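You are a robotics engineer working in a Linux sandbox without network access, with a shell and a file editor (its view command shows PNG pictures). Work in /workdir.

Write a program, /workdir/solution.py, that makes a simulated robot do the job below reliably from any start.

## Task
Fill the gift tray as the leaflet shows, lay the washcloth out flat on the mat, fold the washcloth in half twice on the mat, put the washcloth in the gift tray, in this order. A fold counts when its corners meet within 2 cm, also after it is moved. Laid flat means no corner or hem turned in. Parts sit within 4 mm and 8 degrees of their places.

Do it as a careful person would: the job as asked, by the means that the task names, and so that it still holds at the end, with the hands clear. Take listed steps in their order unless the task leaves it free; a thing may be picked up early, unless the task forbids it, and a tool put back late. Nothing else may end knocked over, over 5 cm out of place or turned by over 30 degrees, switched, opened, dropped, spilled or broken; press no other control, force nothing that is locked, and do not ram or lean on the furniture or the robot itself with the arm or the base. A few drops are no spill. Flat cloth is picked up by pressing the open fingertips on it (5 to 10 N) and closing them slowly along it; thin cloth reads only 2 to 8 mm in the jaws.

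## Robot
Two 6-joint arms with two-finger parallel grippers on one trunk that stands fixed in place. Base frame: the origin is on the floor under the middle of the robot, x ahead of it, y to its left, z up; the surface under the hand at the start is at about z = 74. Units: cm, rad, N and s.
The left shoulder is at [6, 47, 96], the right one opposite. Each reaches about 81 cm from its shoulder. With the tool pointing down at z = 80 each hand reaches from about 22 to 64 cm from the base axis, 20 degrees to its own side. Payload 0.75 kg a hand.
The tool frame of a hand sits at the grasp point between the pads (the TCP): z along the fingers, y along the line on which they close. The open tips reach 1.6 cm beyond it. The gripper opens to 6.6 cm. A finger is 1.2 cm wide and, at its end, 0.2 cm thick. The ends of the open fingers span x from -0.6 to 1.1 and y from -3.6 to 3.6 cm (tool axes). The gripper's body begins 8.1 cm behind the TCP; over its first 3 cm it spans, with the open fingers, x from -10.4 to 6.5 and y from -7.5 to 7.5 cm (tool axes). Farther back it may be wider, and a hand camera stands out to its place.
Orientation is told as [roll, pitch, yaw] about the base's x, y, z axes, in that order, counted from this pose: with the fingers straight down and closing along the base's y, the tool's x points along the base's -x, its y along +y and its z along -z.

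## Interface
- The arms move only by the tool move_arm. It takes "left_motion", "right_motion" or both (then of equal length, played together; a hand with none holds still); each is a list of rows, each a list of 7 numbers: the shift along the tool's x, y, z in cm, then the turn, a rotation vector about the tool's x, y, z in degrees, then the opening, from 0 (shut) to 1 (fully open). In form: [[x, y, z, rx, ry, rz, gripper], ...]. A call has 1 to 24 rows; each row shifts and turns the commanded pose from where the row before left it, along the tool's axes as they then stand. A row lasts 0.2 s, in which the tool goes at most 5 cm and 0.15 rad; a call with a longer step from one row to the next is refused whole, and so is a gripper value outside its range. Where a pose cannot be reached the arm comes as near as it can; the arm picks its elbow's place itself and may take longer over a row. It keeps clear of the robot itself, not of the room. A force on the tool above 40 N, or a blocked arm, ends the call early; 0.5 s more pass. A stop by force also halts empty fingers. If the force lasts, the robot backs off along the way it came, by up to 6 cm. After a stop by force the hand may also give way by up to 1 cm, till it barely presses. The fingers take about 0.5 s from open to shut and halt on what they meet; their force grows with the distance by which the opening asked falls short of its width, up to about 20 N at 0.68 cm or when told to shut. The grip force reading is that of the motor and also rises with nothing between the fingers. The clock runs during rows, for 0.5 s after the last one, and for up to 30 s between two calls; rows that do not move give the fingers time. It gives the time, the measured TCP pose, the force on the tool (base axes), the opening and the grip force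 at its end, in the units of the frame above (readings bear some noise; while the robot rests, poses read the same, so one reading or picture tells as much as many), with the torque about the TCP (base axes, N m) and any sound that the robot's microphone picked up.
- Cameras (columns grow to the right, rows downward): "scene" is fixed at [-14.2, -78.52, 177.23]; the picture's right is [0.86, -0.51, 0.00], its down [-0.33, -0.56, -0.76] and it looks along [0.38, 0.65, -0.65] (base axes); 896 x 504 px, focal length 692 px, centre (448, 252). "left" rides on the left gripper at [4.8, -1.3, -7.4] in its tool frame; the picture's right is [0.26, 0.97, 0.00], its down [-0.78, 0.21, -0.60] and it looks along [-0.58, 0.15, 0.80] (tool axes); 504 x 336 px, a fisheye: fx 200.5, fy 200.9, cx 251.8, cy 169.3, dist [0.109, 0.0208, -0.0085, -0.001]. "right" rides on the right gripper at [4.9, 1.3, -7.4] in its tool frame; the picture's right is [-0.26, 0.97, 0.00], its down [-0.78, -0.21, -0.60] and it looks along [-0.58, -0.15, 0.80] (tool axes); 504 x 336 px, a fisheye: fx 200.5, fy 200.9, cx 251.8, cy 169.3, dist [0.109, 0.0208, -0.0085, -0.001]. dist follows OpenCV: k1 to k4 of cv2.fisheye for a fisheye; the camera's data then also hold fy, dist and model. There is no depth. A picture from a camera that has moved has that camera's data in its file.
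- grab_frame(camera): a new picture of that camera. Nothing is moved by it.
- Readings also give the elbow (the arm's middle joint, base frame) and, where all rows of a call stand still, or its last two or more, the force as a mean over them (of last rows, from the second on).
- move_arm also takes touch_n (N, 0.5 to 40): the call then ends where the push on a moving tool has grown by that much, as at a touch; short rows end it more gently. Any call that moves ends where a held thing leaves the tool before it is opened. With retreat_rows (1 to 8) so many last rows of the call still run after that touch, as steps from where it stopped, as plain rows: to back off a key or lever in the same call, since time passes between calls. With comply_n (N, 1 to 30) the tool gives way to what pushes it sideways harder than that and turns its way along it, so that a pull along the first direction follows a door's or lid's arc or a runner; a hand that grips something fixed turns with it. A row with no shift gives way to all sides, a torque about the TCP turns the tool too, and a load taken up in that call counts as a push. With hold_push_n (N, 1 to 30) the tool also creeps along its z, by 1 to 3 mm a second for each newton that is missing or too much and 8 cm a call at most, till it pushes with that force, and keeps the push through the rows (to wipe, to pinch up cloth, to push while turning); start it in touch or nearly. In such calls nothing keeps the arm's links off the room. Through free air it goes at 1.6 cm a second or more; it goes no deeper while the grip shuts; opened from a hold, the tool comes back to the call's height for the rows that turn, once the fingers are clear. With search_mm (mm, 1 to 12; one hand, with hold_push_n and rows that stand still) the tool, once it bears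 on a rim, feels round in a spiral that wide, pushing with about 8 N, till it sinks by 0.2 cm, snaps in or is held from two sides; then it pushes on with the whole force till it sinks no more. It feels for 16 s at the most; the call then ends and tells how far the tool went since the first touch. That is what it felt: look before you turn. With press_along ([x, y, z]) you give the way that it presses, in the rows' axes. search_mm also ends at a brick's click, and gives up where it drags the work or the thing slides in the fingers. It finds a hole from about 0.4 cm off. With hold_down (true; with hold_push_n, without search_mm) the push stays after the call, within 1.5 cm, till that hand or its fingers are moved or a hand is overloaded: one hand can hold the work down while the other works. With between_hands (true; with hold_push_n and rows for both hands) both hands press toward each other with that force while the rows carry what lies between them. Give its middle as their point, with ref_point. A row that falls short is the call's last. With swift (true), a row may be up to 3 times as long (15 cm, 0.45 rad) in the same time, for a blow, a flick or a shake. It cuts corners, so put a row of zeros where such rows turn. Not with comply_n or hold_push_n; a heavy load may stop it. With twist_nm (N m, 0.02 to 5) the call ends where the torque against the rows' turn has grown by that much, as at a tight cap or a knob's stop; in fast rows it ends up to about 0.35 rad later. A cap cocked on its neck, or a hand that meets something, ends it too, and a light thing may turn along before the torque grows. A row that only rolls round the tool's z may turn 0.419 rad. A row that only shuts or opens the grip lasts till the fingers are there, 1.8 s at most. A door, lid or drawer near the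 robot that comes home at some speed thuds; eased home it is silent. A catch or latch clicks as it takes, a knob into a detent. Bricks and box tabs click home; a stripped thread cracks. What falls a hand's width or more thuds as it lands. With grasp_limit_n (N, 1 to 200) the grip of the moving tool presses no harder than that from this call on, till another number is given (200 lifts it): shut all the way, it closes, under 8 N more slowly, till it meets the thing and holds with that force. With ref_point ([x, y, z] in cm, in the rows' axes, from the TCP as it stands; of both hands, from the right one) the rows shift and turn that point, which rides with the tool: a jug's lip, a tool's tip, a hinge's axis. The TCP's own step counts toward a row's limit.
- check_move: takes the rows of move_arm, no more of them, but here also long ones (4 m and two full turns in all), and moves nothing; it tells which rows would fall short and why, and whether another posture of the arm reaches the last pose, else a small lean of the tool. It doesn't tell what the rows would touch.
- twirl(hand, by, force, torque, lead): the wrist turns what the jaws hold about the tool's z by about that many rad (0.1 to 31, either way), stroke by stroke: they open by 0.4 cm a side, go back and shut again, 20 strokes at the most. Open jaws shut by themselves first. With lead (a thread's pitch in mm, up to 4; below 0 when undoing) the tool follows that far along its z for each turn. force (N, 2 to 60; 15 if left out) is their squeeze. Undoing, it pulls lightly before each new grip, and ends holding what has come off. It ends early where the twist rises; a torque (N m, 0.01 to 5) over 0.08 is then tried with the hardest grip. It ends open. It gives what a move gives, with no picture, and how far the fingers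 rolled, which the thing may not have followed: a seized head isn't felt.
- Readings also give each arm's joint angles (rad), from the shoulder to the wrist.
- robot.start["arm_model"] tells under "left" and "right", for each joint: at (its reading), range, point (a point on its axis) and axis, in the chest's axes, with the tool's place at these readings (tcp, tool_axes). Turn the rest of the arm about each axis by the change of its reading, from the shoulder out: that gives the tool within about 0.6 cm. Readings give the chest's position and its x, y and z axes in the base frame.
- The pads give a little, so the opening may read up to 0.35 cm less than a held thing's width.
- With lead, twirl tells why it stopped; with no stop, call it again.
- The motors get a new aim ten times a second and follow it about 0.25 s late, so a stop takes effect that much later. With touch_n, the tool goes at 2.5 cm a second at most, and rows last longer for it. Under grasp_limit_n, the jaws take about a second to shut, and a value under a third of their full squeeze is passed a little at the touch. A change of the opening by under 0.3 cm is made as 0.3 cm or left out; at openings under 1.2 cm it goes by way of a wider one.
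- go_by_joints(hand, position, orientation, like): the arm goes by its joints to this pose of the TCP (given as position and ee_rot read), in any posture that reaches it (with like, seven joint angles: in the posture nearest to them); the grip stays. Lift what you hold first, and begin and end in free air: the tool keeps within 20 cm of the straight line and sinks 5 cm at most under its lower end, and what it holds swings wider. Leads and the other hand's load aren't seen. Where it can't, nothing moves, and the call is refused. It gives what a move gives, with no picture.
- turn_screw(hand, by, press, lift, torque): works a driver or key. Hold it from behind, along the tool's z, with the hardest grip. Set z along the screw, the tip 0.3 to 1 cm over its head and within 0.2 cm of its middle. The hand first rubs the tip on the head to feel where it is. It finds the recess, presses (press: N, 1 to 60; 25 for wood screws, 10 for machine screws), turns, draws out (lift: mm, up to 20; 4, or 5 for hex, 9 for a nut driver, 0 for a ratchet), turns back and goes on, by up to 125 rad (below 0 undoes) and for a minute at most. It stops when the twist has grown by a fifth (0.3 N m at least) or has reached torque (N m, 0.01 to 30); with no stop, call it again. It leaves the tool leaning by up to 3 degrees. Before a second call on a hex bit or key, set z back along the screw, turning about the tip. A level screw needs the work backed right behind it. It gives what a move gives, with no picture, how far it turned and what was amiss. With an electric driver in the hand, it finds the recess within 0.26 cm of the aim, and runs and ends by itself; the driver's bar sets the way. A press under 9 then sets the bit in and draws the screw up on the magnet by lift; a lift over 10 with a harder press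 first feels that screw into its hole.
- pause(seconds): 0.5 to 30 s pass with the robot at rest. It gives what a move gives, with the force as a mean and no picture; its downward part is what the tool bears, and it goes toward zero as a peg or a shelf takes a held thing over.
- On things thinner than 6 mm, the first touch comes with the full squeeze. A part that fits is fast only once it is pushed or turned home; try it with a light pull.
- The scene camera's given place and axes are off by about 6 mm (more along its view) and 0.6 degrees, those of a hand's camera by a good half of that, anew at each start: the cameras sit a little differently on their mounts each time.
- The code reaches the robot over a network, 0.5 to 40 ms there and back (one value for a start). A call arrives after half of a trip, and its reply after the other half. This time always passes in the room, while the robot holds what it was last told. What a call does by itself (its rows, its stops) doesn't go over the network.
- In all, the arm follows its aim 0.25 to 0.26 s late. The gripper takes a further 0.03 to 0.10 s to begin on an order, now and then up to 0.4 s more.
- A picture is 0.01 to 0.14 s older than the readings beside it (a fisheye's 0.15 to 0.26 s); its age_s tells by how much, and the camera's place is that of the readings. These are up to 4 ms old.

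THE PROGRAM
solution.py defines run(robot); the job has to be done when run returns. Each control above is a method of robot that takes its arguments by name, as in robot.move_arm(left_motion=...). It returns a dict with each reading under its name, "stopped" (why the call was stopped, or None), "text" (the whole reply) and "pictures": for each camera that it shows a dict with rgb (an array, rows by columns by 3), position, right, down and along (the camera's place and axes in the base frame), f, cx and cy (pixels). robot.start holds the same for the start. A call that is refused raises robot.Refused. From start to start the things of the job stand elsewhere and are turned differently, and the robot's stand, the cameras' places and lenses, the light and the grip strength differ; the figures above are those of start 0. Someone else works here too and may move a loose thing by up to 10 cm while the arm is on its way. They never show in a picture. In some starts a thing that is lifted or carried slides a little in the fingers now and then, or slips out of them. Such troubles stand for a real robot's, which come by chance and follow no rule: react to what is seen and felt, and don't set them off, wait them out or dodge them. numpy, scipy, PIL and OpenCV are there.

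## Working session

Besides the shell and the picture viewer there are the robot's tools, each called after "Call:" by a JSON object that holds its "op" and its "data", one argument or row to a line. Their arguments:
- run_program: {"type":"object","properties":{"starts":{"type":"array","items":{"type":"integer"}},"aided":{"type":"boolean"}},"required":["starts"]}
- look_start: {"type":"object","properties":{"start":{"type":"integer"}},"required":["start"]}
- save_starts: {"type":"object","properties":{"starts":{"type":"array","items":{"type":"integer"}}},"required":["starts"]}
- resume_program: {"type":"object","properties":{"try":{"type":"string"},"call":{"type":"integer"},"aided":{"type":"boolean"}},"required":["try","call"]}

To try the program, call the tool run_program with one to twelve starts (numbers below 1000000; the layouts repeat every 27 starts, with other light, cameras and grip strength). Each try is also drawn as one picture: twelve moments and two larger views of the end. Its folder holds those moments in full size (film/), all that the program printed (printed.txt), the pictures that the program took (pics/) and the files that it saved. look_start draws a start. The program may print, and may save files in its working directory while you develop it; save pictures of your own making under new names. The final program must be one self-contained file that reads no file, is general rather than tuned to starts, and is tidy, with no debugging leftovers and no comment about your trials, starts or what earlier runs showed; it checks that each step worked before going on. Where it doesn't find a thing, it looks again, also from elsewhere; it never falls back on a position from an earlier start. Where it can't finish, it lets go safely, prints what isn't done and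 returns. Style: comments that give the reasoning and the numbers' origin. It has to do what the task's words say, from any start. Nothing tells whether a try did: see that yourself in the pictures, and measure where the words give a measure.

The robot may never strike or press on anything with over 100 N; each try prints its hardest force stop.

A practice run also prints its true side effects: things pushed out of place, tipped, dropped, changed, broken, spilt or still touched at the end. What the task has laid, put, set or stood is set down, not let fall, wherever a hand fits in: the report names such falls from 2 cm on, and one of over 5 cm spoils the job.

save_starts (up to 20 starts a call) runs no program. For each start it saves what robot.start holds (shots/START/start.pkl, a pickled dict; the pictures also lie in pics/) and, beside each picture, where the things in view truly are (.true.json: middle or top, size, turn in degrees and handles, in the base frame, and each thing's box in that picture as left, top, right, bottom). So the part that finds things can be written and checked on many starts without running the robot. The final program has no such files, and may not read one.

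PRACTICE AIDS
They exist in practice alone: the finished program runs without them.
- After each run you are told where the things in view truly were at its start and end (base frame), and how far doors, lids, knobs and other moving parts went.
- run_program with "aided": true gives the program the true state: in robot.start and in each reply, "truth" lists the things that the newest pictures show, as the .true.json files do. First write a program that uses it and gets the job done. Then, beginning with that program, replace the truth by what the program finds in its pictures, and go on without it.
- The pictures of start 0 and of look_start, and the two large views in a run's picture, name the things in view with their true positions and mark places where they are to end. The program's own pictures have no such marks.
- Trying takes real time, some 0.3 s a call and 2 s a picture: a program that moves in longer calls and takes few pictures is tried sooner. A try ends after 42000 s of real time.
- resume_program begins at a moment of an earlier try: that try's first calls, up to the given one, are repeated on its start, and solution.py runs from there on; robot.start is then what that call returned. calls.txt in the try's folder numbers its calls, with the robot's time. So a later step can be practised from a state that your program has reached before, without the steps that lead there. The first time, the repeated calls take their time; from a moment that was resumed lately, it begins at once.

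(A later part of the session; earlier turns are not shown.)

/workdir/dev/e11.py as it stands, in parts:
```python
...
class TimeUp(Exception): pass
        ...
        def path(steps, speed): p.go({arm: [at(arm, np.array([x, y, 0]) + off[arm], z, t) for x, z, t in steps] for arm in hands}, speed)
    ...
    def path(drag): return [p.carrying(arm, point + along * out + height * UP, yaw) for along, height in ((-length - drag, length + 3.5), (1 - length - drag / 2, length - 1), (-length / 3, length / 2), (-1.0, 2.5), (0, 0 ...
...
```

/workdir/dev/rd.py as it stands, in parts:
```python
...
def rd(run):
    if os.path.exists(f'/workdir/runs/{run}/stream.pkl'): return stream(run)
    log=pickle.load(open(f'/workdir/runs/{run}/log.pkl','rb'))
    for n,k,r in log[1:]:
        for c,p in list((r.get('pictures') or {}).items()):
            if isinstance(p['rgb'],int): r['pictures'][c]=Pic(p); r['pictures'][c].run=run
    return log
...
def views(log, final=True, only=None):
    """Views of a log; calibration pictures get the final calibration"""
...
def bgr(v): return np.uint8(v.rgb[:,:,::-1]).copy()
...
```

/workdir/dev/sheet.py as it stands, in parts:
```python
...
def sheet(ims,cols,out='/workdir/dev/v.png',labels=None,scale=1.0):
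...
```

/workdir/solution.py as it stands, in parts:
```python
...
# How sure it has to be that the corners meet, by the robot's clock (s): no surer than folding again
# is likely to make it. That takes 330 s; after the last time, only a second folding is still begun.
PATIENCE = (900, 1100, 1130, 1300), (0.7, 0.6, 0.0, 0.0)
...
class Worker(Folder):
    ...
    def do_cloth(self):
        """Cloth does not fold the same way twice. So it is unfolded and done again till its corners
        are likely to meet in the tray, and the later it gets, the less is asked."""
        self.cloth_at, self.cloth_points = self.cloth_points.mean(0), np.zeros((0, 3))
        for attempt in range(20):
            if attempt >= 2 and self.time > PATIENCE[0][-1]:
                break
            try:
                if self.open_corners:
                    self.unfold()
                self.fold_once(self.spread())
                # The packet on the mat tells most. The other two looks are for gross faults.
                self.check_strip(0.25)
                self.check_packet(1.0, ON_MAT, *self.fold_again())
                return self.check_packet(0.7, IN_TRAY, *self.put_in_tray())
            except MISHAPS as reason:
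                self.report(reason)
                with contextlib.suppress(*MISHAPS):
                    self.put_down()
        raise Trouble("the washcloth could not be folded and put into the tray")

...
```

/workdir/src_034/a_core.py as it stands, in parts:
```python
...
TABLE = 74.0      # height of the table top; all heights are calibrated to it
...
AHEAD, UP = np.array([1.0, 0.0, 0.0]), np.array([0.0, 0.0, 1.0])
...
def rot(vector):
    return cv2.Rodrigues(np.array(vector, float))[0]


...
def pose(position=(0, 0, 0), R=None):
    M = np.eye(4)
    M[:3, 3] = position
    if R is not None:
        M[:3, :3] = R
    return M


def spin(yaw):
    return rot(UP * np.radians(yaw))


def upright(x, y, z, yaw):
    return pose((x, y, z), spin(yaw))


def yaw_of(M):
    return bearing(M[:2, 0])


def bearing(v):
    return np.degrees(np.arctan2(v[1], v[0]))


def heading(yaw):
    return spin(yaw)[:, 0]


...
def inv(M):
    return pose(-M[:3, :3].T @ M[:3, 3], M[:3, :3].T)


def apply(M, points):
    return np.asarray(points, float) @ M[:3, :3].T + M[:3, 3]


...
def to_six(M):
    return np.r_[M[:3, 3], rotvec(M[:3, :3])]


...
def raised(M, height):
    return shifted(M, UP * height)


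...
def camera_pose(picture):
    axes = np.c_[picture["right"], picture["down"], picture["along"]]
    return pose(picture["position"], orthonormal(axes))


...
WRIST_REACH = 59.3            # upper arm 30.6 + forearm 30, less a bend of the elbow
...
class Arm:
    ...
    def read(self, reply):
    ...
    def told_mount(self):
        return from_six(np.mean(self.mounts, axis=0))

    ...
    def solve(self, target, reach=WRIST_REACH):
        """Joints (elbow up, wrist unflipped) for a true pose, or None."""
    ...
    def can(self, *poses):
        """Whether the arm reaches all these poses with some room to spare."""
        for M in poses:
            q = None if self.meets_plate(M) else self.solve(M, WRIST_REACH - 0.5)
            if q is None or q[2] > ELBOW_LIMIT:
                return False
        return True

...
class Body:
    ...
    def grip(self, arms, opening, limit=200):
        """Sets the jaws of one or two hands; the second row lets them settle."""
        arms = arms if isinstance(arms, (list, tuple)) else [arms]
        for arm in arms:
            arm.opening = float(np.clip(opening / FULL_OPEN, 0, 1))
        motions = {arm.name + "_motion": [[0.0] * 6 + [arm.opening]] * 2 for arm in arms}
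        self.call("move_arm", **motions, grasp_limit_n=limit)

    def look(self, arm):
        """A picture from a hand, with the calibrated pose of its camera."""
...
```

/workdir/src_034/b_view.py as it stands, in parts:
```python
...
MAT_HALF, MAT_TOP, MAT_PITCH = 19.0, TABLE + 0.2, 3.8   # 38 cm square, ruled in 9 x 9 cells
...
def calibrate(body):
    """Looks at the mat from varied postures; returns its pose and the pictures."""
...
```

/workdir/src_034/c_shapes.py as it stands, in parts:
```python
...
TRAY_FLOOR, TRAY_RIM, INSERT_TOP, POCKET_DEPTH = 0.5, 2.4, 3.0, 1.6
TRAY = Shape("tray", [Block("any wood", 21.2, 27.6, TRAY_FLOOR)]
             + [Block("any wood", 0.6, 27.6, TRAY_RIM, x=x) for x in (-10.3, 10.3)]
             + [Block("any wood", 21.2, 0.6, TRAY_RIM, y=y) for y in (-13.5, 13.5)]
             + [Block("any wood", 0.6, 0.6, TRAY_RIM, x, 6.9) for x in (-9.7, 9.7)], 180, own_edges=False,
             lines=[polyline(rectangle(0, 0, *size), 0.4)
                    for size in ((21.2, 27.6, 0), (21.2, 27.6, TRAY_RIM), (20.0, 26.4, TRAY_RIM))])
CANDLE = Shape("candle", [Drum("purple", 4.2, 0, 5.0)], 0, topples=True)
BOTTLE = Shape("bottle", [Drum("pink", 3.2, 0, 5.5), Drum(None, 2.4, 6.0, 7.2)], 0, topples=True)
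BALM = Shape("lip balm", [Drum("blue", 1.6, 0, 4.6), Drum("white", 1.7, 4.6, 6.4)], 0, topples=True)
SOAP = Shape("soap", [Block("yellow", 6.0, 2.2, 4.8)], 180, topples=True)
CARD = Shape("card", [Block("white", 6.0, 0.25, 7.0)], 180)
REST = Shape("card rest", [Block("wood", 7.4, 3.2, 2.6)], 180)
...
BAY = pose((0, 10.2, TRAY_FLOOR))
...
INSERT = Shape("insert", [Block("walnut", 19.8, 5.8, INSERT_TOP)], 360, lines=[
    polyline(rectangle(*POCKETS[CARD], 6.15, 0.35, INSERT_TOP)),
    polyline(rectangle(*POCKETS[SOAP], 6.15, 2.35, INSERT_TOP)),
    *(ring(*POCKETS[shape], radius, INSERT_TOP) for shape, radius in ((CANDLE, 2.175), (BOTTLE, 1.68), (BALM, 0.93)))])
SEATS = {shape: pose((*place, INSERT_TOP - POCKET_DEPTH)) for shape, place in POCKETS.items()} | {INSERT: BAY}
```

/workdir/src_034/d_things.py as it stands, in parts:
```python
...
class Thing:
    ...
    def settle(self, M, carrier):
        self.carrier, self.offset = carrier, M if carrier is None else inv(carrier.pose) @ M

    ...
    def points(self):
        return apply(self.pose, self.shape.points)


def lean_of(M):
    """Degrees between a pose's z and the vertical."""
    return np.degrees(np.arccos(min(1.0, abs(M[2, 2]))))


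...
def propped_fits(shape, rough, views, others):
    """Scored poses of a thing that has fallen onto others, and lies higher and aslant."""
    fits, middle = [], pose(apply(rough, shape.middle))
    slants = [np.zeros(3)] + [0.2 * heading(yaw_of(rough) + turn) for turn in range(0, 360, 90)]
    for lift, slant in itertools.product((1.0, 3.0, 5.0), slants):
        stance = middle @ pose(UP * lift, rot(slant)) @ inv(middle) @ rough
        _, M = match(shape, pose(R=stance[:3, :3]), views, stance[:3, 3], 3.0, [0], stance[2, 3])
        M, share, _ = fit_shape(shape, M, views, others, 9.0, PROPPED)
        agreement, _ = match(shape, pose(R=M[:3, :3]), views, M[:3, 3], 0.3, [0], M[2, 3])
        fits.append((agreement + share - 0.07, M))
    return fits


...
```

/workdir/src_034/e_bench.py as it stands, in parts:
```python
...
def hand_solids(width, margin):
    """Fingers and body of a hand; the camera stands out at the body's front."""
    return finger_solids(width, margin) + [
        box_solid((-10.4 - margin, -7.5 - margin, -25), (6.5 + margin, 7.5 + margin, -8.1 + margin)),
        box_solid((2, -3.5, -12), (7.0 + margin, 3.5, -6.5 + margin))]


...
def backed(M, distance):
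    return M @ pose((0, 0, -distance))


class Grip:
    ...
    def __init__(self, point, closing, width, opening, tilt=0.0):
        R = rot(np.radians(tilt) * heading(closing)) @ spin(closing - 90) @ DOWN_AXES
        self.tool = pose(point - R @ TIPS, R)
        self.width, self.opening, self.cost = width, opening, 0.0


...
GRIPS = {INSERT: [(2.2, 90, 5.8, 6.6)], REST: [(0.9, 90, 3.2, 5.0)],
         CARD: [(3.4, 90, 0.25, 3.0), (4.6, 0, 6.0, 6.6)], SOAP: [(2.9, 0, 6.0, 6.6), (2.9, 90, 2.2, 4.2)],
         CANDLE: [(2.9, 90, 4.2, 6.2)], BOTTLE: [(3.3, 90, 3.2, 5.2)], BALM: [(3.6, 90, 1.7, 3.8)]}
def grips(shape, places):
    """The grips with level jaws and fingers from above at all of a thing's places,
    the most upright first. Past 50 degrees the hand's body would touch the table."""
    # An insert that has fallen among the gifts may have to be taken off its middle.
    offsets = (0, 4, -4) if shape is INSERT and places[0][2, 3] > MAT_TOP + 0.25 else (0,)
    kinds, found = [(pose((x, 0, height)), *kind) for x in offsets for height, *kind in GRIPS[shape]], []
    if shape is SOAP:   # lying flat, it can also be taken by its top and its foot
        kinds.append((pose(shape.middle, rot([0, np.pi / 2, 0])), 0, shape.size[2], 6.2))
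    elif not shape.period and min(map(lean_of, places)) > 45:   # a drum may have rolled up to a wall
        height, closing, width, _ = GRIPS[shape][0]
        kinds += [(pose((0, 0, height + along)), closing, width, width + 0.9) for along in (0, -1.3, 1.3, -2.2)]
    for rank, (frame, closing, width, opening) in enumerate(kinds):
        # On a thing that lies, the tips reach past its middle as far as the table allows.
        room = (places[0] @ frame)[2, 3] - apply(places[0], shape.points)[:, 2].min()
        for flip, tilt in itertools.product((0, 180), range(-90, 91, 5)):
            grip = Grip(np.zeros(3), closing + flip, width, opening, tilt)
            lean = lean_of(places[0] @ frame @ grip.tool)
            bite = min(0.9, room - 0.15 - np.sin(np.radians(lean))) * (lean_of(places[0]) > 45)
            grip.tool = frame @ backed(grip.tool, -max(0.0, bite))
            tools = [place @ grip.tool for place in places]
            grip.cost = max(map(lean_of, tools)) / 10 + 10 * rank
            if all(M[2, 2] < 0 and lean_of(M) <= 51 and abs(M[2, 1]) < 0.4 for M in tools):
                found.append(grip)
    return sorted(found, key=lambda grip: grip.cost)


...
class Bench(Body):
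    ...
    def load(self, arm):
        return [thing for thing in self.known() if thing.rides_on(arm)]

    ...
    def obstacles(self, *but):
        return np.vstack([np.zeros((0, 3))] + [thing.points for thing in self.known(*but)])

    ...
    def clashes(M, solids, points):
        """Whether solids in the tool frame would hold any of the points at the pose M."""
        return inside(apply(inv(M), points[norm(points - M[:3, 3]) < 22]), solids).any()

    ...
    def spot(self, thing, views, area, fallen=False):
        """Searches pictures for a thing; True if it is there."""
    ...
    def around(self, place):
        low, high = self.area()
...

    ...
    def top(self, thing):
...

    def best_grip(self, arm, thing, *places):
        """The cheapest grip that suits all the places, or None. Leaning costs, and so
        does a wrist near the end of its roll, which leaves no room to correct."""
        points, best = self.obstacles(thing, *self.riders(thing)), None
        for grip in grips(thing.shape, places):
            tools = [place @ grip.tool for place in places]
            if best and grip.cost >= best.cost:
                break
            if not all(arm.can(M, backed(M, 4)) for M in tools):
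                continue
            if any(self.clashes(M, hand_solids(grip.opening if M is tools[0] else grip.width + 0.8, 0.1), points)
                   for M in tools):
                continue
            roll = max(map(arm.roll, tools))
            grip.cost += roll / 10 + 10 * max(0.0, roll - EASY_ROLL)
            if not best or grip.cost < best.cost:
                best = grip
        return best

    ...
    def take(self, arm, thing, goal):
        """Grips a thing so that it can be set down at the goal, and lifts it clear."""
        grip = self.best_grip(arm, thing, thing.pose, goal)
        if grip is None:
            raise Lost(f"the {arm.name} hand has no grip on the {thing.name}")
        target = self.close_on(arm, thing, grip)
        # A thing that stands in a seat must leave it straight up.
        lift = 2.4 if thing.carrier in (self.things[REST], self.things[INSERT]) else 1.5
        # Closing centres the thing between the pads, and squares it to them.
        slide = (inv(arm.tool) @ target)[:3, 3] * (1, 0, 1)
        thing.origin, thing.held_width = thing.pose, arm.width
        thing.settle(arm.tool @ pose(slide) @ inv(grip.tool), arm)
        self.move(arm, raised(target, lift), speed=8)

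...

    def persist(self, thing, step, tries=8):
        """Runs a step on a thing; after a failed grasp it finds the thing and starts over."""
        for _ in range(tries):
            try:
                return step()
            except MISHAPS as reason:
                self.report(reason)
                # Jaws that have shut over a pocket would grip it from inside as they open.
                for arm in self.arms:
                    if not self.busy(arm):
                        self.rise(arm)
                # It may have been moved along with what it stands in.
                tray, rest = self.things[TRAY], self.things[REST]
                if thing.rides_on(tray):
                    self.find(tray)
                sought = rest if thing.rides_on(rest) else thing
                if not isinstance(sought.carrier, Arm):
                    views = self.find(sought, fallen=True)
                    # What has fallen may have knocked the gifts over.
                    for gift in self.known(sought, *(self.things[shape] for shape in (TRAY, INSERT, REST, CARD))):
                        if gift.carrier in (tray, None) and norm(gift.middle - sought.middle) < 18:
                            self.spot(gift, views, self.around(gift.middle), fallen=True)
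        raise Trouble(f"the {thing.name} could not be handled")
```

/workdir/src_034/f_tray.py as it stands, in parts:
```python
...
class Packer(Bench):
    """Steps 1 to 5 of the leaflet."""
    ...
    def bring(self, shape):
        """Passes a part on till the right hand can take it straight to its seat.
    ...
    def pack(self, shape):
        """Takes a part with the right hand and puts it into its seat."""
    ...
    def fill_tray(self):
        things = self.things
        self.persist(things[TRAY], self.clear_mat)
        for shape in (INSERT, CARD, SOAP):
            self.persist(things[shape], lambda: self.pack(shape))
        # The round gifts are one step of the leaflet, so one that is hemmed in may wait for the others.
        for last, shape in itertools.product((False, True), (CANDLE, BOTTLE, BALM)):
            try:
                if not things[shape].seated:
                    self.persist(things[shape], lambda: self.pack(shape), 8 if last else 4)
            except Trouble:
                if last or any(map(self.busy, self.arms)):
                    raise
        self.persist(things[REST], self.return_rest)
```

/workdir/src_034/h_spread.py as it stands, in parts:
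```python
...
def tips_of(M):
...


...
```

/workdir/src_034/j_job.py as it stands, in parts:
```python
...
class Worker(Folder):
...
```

```bash
cd /workdir; cat > dev/off.py <<'E'
exec(open('/workdir/dev/rd.py').read())
import json
def say(*a): pass
def offline(run,start):
    st=pickle.load(open(f'/workdir/shots/{start}/start.pkl','rb'))
    names=sorted((os.path.basename(f)[:-4] for f in glob.glob(f'/workdir/runs/{run}/pics/*.png') if not os.path.basename(f).startswith('000')),key=lambda n:int(n.split('_')[0]))
    def pic(n):
        p=json.load(open(f'/workdir/runs/{run}/pics/{n}.json')); p['rgb']=cv2.imread(f'/workdir/runs/{run}/pics/{n}.png')[:,:,::-1].copy(); return p
    class R:
        Refused=Exception; todo=list(names)
        def grab_frame(s,camera):
            n=s.todo.pop(0); assert n.endswith(camera),(n,camera); p=pic(n); arm=w.left if camera=='left' else w.right
            M=camera_pose(p)@inv(arm.told_mount()); e=arm.errors; arm.errors=0*e; q=arm.solve(M,WRIST_REACH+5); arm.errors=e
            if q is not None: arm.q=q
            return dict(pictures={camera:p})
    r=R(); r.start=st; w=Worker(r); w.move_both=lambda *a,**k:True; w.moved=False
    for a in w.arms: a.mounts*=6
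    w.mat,_=calibrate(w)
    def view(n,width=6.6):
        r.todo=[n]; arm=w.left if n.endswith('left') else w.right; arm.width=width; return w.look(arm)
    return w,view,names
E
cat > dev/t_d8.py <<'E'
exec(open('/workdir/dev/off.py').read())
w,view,names=offline('034_start544',544); T=w.things; print(w.mat[:3,3],names[-36:])
T[TRAY].settle(upright(46.4,-33.5,74,-152),None); T[INSERT].settle(T[TRAY].pose@BAY,T[TRAY]); T[INSERT].seated=True; T[CARD].settle(T[INSERT].pose@SEATS[CARD],T[INSERT])
for s,(x,y) in {CANDLE:(38.9,-28.9),BOTTLE:(50.6,-31.8),BALM:(42.7,-36.0)}.items(): T[s].settle(upright(x,y,74.5,-152),T[TRAY])
T[REST].settle(upright(34,0,74.2,-90),None)
ns=names[-20:]; V={n:view(n) for n in ns}
sheet([bgr(V[n]) for n in ns[-8:]],4,labels=ns[-8:],scale=.75)
goal=T[INSERT].pose@SEATS[SOAP]
for a,b in zip(ns[-12::4],ns[-11::4]),:
    pass
E
sed -i '$d' dev/t_d8.py; sed -i '$d' dev/t_d8.py; cat >> dev/t_d8.py <<'E'
for i in (-8,-6,-4,-2):
    T[SOAP].settle(raised(goal,3),None); vs=[V[ns[i]],V[ns[i+1]]]; t=time.time()
    ok=w.spot(T[SOAP],vs,w.around(np.array([51.6,-37.3,77])),True); M=T[SOAP].pose
    g=w.best_grip(w.right,T[SOAP],M); g2=w.best_grip(w.right,T[SOAP],M,goal)
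    print(ns[i],ok,T[SOAP].middle,'lean',lean_of(M).round(),(inv(T[TRAY].pose)@M)[:3,:3].T.ravel(),g and g.cost,g2 and g2.cost,round(time.time()-t),flush=True)
E
cat > dev/t_d9.py <<'E'
exec(open('/workdir/dev/off.py').read())
w,view,names=offline('034_start556',556); T=w.things; print(w.mat[:3,3],names[-22:])
T[TRAY].settle(upright(47.1,-45.2,74,-111),None)
for s,(x,y,a) in {CANDLE:(38.5,-46.7,0),BOTTLE:(49.2,-41.2,0),BALM:(45.9,-49.6,0),SOAP:(41.6,-38.8,8)}.items(): T[s].settle(upright(x,y,74.5,-111+a),T[TRAY])
ns=names[-12:]; V={n:view(n) for n in ns}
goal=T[TRAY].pose@BAY
for i in (-8,-6,-4,-2):
    T[INSERT].settle(raised(goal,1),T[TRAY]); vs=[V[ns[i]],V[ns[i+1]]]; t=time.time()
    ok=w.spot(T[INSERT],vs,w.around(goal[:3,3]),True); M=T[INSERT].pose
    g=w.best_grip(w.right,T[INSERT],M); G=grips(INSERT,[M])
    print(ns[i],ok,T[INSERT].middle,to_six(inv(goal)@M)*[1,1,1,57,57,57],g and g.cost,len(G),sum(w.right.can(M@k.tool,backed(M@k.tool,4)) for k in G),sum(not w.clashes(M@k.tool,hand_solids(k.opening,.1),w.obstacles(T[INSERT])) for k in G),round(time.time()-t),flush=True)
E
(timeout 200 python3 dev/t_d8.py 2>&1 | sed 's/^/544: /') & (timeout 200 python3 dev/t_d9.py 2>&1 | sed 's/^/556: /'); wait; sed -n 55,97p src/c_shapes.py
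```

```text
544: [49.86  9.17 74.2 ] ['270_left', '278_right', '285_right', '301_right', '304_right', '308_right', '316_right', '319_right', '323_right', '326_right', '329_right', '332_right', '336_right', '339_right', '342_right', '345_right', '348_right', '352_right', '355_right', '358_right', '361_right', '364_right', '368_right', '371_right', '374_right', '377_right', '380_right', '384_right', '387_right', '390_right', '393_right', '396_right', '400_right', '403_right', '406_right', '409_right']
544: 387_right True [ 52.47 -37.45  76.18] lean 77.0 [-1.    0.01 -0.03 -0.03 -0.22  0.98  0.01  0.98  0.22] None None 3
544: 393_right True [ 52.56 -37.37  76.62] lean 67.0 [-1.   -0.01  0.06  0.06 -0.39  0.92  0.02  0.92  0.39] None None 2
544: 400_right True [ 52.41 -37.09  76.84] lean 77.0 [-1.   -0.03  0.09  0.09 -0.22  0.97 -0.    0.97  0.23] None None 3
544: 406_right True [ 52.49 -37.39  76.6 ] lean 67.0 [-1.   -0.    0.04  0.04 -0.38  0.92  0.01  0.92  0.38] None None 2
556: [44.43 -6.   74.2 ] ['195_right', '198_right', '201_right', '211_right', '217_right', '220_right', '223_right', '227_right', '230_right', '239_right', '252_right', '255_right', '262_right', '265_right', '269_right', '272_right', '275_right', '278_right', '282_right', '285_right', '288_right', '291_right']
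556: 269_right True [ 56.62 -48.8   76.92] [ -0.06  -0.58   1.03 -21.37   0.27  -0.97] None 114 46 0 3
556: 275_right True [ 56.64 -48.81  76.87] [ -0.05  -0.55   0.97 -21.31   0.22  -0.96] None 114 46 0 1
556: 282_right True [ 56.6  -48.83  76.94] [ -0.03  -0.58   1.05 -21.45   0.24  -1.03] None 114 46 0 3
556: 288_right True [ 56.64 -48.82  76.87] [ -0.05  -0.54   0.98 -21.2    0.25  -0.93] None 114 47 0 2
class Shape:
    """`parts` are convex; `lines` are edges beyond (or, with own_edges off, in place
    of) theirs. `period` is the turn after which it looks the same, 0 if round."""

    def __init__(self, name, parts, period, lines=(), own_edges=True, topples=False):
        self.name, self.parts, self.period = name, parts, period
        self.lines, self.own_edges = list(lines), own_edges
        self.points = np.vstack([part.points for part in parts])
        self.low, self.high = self.points.min(0), self.points.max(0)
        self.size, self.middle = self.high - self.low, (self.low + self.high) / 2
        # The ways in which it can rest, each with its middle over the origin.
        turns = [(0, 0, 0)] + [(0, 90, 0)] * topples + [(90, 0, 0)] * (topples and period > 0)
        self.stances = []
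        for turn in turns:
            R = rot(np.radians(turn))
            self.stances.append(pose(UP * (np.abs(R) @ self.size)[2] / 2 - R @ self.middle, R))

    def edges(self, eye):
        return np.vstack([part.edges(eye) for part in self.parts if self.own_edges] + self.lines)


TRAY_FLOOR, TRAY_RIM, INSERT_TOP, POCKET_DEPTH = 0.5, 2.4, 3.0, 1.6
TRAY = Shape("tray", [Block("any wood", 21.2, 27.6, TRAY_FLOOR)]
             + [Block("any wood", 0.6, 27.6, TRAY_RIM, x=x) for x in (-10.3, 10.3)]
             + [Block("any wood", 21.2, 0.6, TRAY_RIM, y=y) for y in (-13.5, 13.5)]
             + [Block("any wood", 0.6, 0.6, TRAY_RIM, x, 6.9) for x in (-9.7, 9.7)], 180, own_edges=False,
             lines=[polyline(rectangle(0, 0, *size), 0.4)
                    for size in ((21.2, 27.6, 0), (21.2, 27.6, TRAY_RIM), (20.0, 26.4, TRAY_RIM))])
CANDLE = Shape("candle", [Drum("purple", 4.2, 0, 5.0)], 0, topples=True)
BOTTLE = Shape("bottle", [Drum("pink", 3.2, 0, 5.5), Drum(None, 2.4, 6.0, 7.2)], 0, topples=True)
BALM = Shape("lip balm", [Drum("blue", 1.6, 0, 4.6), Drum("white", 1.7, 4.6, 6.4)], 0, topples=True)
SOAP = Shape("soap", [Block("yellow", 6.0, 2.2, 4.8)], 180, topples=True)
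CARD = Shape("card", [Block("white", 6.0, 0.25, 7.0)], 180)
REST = Shape("card rest", [Block("wood", 7.4, 3.2, 2.6)], 180)
# Where the leaflet puts the parts: the insert behind the tray's two stops with
# its slot toward the end wall, and the gifts in the pockets of the insert.
BAY = pose((0, 10.2, TRAY_FLOOR))
POCKETS = {CARD: (-1.07, 1.65), SOAP: (-1.07, -1.0), CANDLE: (-7.16, 0.0), BOTTLE: (4.58, 0.0), BALM: (8.25, 0.0)}
INSERT = Shape("insert", [Block("walnut", 19.8, 5.8, INSERT_TOP)], 360, lines=[
    polyline(rectangle(*POCKETS[CARD], 6.15, 0.35, INSERT_TOP)),
    polyline(rectangle(*POCKETS[SOAP], 6.15, 2.35, INSERT_TOP)),
    *(ring(*POCKETS[shape], radius, INSERT_TOP) for shape, radius in ((CANDLE, 2.175), (BOTTLE, 1.68), (BALM, 0.93)))])
SEATS = {shape: pose((*place, INSERT_TOP - POCKET_DEPTH)) for shape, place in POCKETS.items()} | {INSERT: BAY}
```

```bash
cd /workdir; python3 - <<'E'
def sub(f,a,b):
    s=open(f).read(); assert s.count(a)==1,(f,a,s.count(a)); open(f,'w').write(s.replace(a,b))
sub('src/e_bench.py','''    # An insert that has fallen among the gifts may have to be taken off its middle.
    offsets = (0, 4, -4) if shape is INSERT and places[0][2, 3] > MAT_TOP + 0.25 else (0,)
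    kinds, found = [(pose((x, 0, height)), *kind) for x in offsets for height, *kind in GRIPS[shape]], []
''','''    # An insert that has fallen among the gifts may have to be taken off its middle,
    # and one that is wedged aslant against the tray's wall nearer to its top.
    fallen = shape is INSERT and places[0][2, 3] > MAT_TOP + 0.25
    offsets = ((0, 0), (4, 0), (-4, 0), (0, 0.2), (0, 0.35)) if fallen else ((0, 0),)
    kinds, found = [(pose((x, 0, height + z)), *kind) for x, z in offsets for height, *kind in GRIPS[shape]], []
''')
sub('src/e_bench.py','''        thing.origin, thing.held_width = thing.pose, arm.width
''','''        # An insert that has fallen on the tray would only get wedged if it were put back there.
        if thing.origin is None or thing.shape is not INSERT or thing.carrier is None and lean_of(thing.pose) < 3:
            thing.origin = thing.pose
        thing.held_width = arm.width
''')
sub('src/e_bench.py','def persist(self, thing, step, tries=8):','def persist(self, thing, step, tries=14):')
sub('src/f_tray.py','self.pack(shape), 8 if last else 4)','self.pack(shape), 14 if last else 4)')
sub('src/d_things.py','''    """Scored poses of a thing that has fallen onto others, and lies higher and aslant."""
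    fits, middle = [], pose(apply(rough, shape.middle))
    slants = [np.zeros(3)] + [0.2 * heading(yaw_of(rough) + turn) for turn in range(0, 360, 90)]
    for lift, slant in itertools.product((1.0, 3.0, 5.0), slants):
        stance = middle @ pose(UP * lift, rot(slant)) @ inv(middle) @ rough
        _, M''','''    """Scored poses of a thing that has fallen onto others, and lies higher and aslant, or leans on them."""
    fits, middle = [], pose(apply(rough, shape.middle))
    slants = [np.zeros(3)] + [0.2 * heading(yaw_of(rough) + turn) for turn in range(0, 360, 90)]
    stances = [middle @ pose(UP * lift, rot(slant)) @ inv(middle) @ rough for lift in (1.0, 3.0, 5.0) for slant in slants]
    # From above, a gift that leans looks much like one that lies flat.
    yaw = bearing(rough[:3, 2]) + 90 if lean_of(rough) > 45 else yaw_of(rough)
    for lean in (30, -30, 50, -50) if len(shape.stances) > 1 else ():
        R = rot(np.radians(lean) * heading(yaw)) @ spin(yaw)
        stance = middle @ pose(-R @ shape.middle, R)
        stances.append(raised(stance, TABLE + TRAY_FLOOR - apply(stance, shape.points)[:, 2].min()))
    for stance in stances:
        _, M''')
E
cat >> dev/t_d9.py <<'E'
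g=w.best_grip(w.right,T[INSERT],M,goal); print('to goal',g and (g.cost,tips_of(g.tool)))
E
(timeout 200 python3 dev/t_d8.py 2>&1 | tail -n +2| sed 's/^/544: /') & (timeout 200 python3 dev/t_d9.py 2>&1 | tail -n +2 | sed 's/^/556: /'); wait
```

```text
544: 387_right True [ 52.32 -37.17  77.  ] lean 35.0 [-1.    0.    0.02  0.01 -0.82  0.58  0.02  0.58  0.82] 0.2562220046041077 3.1930711860479715 3
544: 393_right True [ 52.43 -37.2   76.71] lean 35.0 [-1.   -0.    0.04  0.03 -0.82  0.58  0.03  0.58  0.82] 1.1745524158098122 4.660856068193047 2
544: 400_right True [ 52.36 -37.16  76.82] lean 36.0 [-1.    0.    0.02  0.01 -0.81  0.58  0.02  0.58  0.81] 0.31578681250355023 3.6839363722749914 3
544: 406_right True [ 52.37 -37.2   76.84] lean 35.0 [-1.    0.01  0.04  0.02 -0.82  0.58  0.03  0.58  0.82] 1.1648818236457332 4.660319885429444 2
556: 269_right True [ 56.62 -48.8   76.92] [ -0.06  -0.58   1.03 -21.37   0.27  -0.97] 42.54627787634129 190 76 10 6
556: 275_right True [ 56.64 -48.81  76.87] [ -0.05  -0.55   0.97 -21.31   0.22  -0.96] None 190 76 6 3
556: 282_right True [ 56.6  -48.83  76.94] [ -0.03  -0.58   1.05 -21.45   0.24  -1.03] 42.55108920490373 190 76 10 6
556: 288_right True [ 56.64 -48.82  76.87] [ -0.05  -0.54   0.98 -21.2    0.25  -0.93] None 190 77 6 3
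556: to goal None
```

```bash
cd /workdir; python3 - <<'E'
def sub(f,a,b):
    s=open(f).read(); assert s.count(a)==1,(f,a,s.count(a)); open(f,'w').write(s.replace(a,b))
sub('src/e_bench.py','''    # An insert that has fallen among the gifts may have to be taken off its middle,
    # and one that is wedged aslant against the tray's wall nearer to its top.
''','''    # An insert that has fallen among the gifts may have to be taken off its middle. Wedged aslant
    # against the tray's wall, it is taken nearer to its top, and a fingertip may brush the rim.
''')
sub('src/e_bench.py','(0, 0.2), (0, 0.35)) if fallen','(0, 0.25)) if fallen')
sub('src/e_bench.py','''            grip.cost = max(map(lean_of, tools)) / 10 + 10 * rank
''','''            grip.cost, grip.brushes = max(map(lean_of, tools)) / 10 + 10 * rank, fallen and rank == len(kinds) - 1
''')
sub('src/e_bench.py','self.width, self.opening, self.cost = width, opening, 0.0','self.width, self.opening, self.cost, self.brushes = width, opening, 0.0, False')
sub('src/e_bench.py','''            if any(self.clashes(M, hand_solids(grip.opening if M is tools[0] else grip.width + 0.8, 0.1), points)
''','''            blocking = points[points[:, 2] > TABLE + TRAY_RIM + 0.4] if grip.brushes else points
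            if any(self.clashes(M, hand_solids(grip.opening if M is tools[0] else grip.width + 0.8, 0.1), blocking)
''')
E
cat >> dev/t_d9.py <<'E'
T[REST].settle(upright(37,36.5,74,-110),None); T[CARD].settle(T[REST].pose@pose((0,0,.8)),T[REST])
w.carry=lambda arm,thing,place: print('carry',arm.name,thing.name,place[:3,3],yaw_of(place).round())
t=time.time(); w.bring(INSERT); print(round(time.time()-t,1))
E
cat >> dev/t_d8.py <<'E'
w.carry=lambda arm,thing,place: print('carry',arm.name,thing.name,place[:3,3],yaw_of(place).round())
t=time.time(); w.bring(SOAP); print(round(time.time()-t,1))
E
cat > dev/t_d10.py <<'E'
# seated or standing gifts must not be taken for leaning ones
exec(open('/workdir/dev/rd.py').read())
def say(*a): pass
for run in ('033_start516','033_start532','033_start513','033_start519'):
    log=rd(run); notes={k['n']:k for n,k,r in log if n=='note' and k['tag']=='view'}
    vs=views(log,only=set(sorted(notes)[-2:]))
    class R: start=log[0][2]; Refused=Exception
    w=Packer(R()); w.mat=[k for n,k,r in log if n=='note' and k['tag']=='cal'][0]['mat']; P=notes[vs[1].n]['things']; T=w.things; out=[]
    for g in (BALM,BOTTLE,SOAP):
        T[TRAY].settle(P[TRAY.name],None); T[INSERT].settle(P[INSERT.name],T[TRAY]); T[INSERT].seated=True
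        for s in (CARD,SOAP,CANDLE,BOTTLE,BALM): T[s].settle(T[INSERT].pose@SEATS[s],T[INSERT])
        ok=w.spot(T[g],vs,w.around(T[g].middle),True); out.append((g.name,ok,int(lean_of(T[g].pose))))
    print(run,out,flush=True)
E
(timeout 200 python3 dev/t_d8.py 2>&1 | tail -n 3| sed 's/^/544: /'; timeout 200 python3 dev/t_d9.py 2>&1 | tail -n +2 | sed 's/^/556: /') & (timeout 150 python3 dev/t_d10.py); wait; head -12 dev/t_mock7b.py | cut -c1-160; cat dev/build.sh
```

```text
033_start516 [('lip balm', True, 0), ('bottle', True, 0), ('soap', True, 0)]
033_start532 [('lip balm', True, 0), ('bottle', True, 0), ('soap', True, 0)]
033_start513 [('lip balm', True, 0), ('bottle', True, 0), ('soap', True, 0)]
033_start519 [('lip balm', True, 18), ('bottle', True, 0), ('soap', False, 0)]
544: 406_right True [ 52.37 -37.2   76.84] lean 35.0 [-1.    0.01  0.04  0.02 -0.82  0.58  0.03  0.58  0.82] 1.1648818236457332 4.660319885429444 2
544: carry right soap [42.  -4.  74.2] 58.0
544: 6.3
556: 269_right True [ 56.62 -48.8   76.92] [ -0.06  -0.58   1.03 -21.37   0.27  -0.97] 32.546201625511685 152 61 2 5
556: 275_right True [ 56.64 -48.81  76.87] [ -0.05  -0.55   0.97 -21.31   0.22  -0.96] 32.538250252159635 152 61 0 2
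556: 282_right True [ 56.6  -48.83  76.94] [ -0.03  -0.58   1.05 -21.45   0.24  -1.03] 32.55101276642986 152 61 2 5
556: 288_right True [ 56.64 -48.82  76.87] [ -0.05  -0.54   0.98 -21.2    0.25  -0.93] 32.53009702300926 152 62 0 2
556: to goal (np.float64(32.53009702300926), array([0.  , 0.  , 2.45]))
556: carry right insert [34.   0.  74.2] -82.0
556: 5.7
import sys,os,time; sys.path.insert(0,'/workdir/dev'); sys.path.insert(0,'/workdir'); os.chdir('/tmp')
import solution as S, numpy as np, traceback
from mock import Mock
from truth import truth
N=[int(a) for a in sys.argv[1:]] or range(27)
for n in N:
    m=Mock(S,n); S.LOG=S.Logged(m); S.G=np.eye(4); p=S.Packer(S.LOG); p.mat=S.upright(*S.LOG.truth['mat']['top'],0)
    for a in p.arms: a.lag=lambda q,w:np.zeros(6); a.lose_aim()
    T=p.things; missing=[sh.name for sh in T if S.TN[sh.name] not in S.LOG.truth]
    if missing: print(n,'missing',missing); continue
    for sh in (S.TRAY,S.INSERT,S.REST): T[sh].settle(S.tpose(sh.name),None)
    for sh in S.GIFTS: T[sh].settle(S.tpose(sh.name),T[S.TRAY])
#!/bin/bash
cd /workdir; cat src/[a-y]_*.py dev/log.py dev/xc.py "$@" > solution.py; python3 -c "import ast;ast.parse(open('solution.py').read())" && python3 -m pyflakes solution.py 2>/dev/null | head
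```

```bash
cd /workdir; dev/build.sh dev/e19.py >/dev/null; (timeout 70 python3 dev/t_mock7b.py 4 16 9 2>&1 | tail -4 | cut -c1-200) & (FAIL=1 timeout 70 python3 dev/t_mock7b.py 15 17 2>&1 | tail -4 | cut -c1-200); wait
python3 dev/final.py; python3 dev/undef.py | tail -2; cp solution.py dev/final_full.py; cp -r src src_035
sed -i 's/^PATIENCE = .*/PATIENCE = (680, 740, 750, 760), (0.7, 0.6, 0.0, 0.0)/; s/if attempt >= 2 and self.time/if attempt >= 1 and self.time/; s/after the last time, only a second folding is still begun/after the last time, no further folding is begun/' solution.py; diff dev/final_full.py solution.py; diff runs/034_start544/solution.py dev/final_full.py | grep -c '^>' ; python3 -c "import solution"
```

```text
4 shift [-8. -2.] r:tray l:insert >34,0,-84 r:insert (5,-4) l:card r >34,0,-57 r:card (-0,-4) r:soap (-0,10) r:candle (-5,-4) r:bottle (0,4) r:lip ba (-0,4) l:card r >42,37,-57 rest [44.1 38.5] [-2.1 
16 missing ['card rest']
9 shift [  0. -15.] r:tray r:insert/1.2 (5,-4) l:card r >30,0,-110 r:card (0,-4) r:soap (0,-4) r:candle (-5,-4) r:bottle (0,4) r:lip ba (0,4) l:card r >38,29,-110 rest [38.1 29.2] [-0.  0.] t 185 cpu 
15 shift [  0. -15.] r:tray push 24.6>29.1 l:insert >30,0,-90 r:insert (5,-4) l:card r >30,0,-85 r:card (0,-4) r:soap (0,10) >35,-40,-67 r:soap (0,10) r:candle (-0,4) >37,-44,-67 r:candle (-0,4) r:bot
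17 shift [  0. -13.] r:tray l:card r >30,0,-81 push 24.7>28.7 l:insert/0.6 >42,0,-98 r:insert/0.7 (-5,10h) r:card (0,-4) r:soap (-0,10) >37,-44,-50 r:soap (-0,10) r:candle (0,4) >39,-47,-50 r:candle (
3077 lines; longest 129
unknown attrs {'product': 709, 'x': 761, 'Refused': 349, 'default_rng': 2621, 'suppress': 2831, 'grab_frame': 445, 'permutations': 2523, 'fun': 764}
never read ['run']
2610,2611c2610,2611
< # is likely to make it. That takes 330 s; after the last time, only a second folding is still begun.
< PATIENCE = (900, 1100, 1130, 1300), (0.7, 0.6, 0.0, 0.0)
---
> # is likely to make it. That takes 330 s; after the last time, no further folding is begun.
> PATIENCE = (680, 740, 750, 760), (0.7, 0.6, 0.0, 0.0)
3019c3019
<             if attempt >= 2 and self.time > PATIENCE[0][-1]:
---
>             if attempt >= 1 and self.time > PATIENCE[0][-1]:
24
```

```bash
cd /workdir; diff solution.py dev/final_full.py; wc -l solution.py; ls runs | tail -15
```

```text
2610,2611c2610,2611
< # is likely to make it. That takes 330 s; after the last time, no further folding is begun.
< PATIENCE = (680, 740, 750, 760), (0.7, 0.6, 0.0, 0.0)
---
> # is likely to make it. That takes 330 s; after the last time, only a second folding is still begun.
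> PATIENCE = (900, 1100, 1130, 1300), (0.7, 0.6, 0.0, 0.0)
3019c3019
<             if attempt >= 1 and self.time > PATIENCE[0][-1]:
---
>             if attempt >= 2 and self.time > PATIENCE[0][-1]:
3077 solution.py
033_start519
033_start521
033_start523
033_start527
033_start532
033_start534
034_start541
034_start544
034_start545
034_start547
034_start552
034_start553
034_start556
034_start558
034_start562
```

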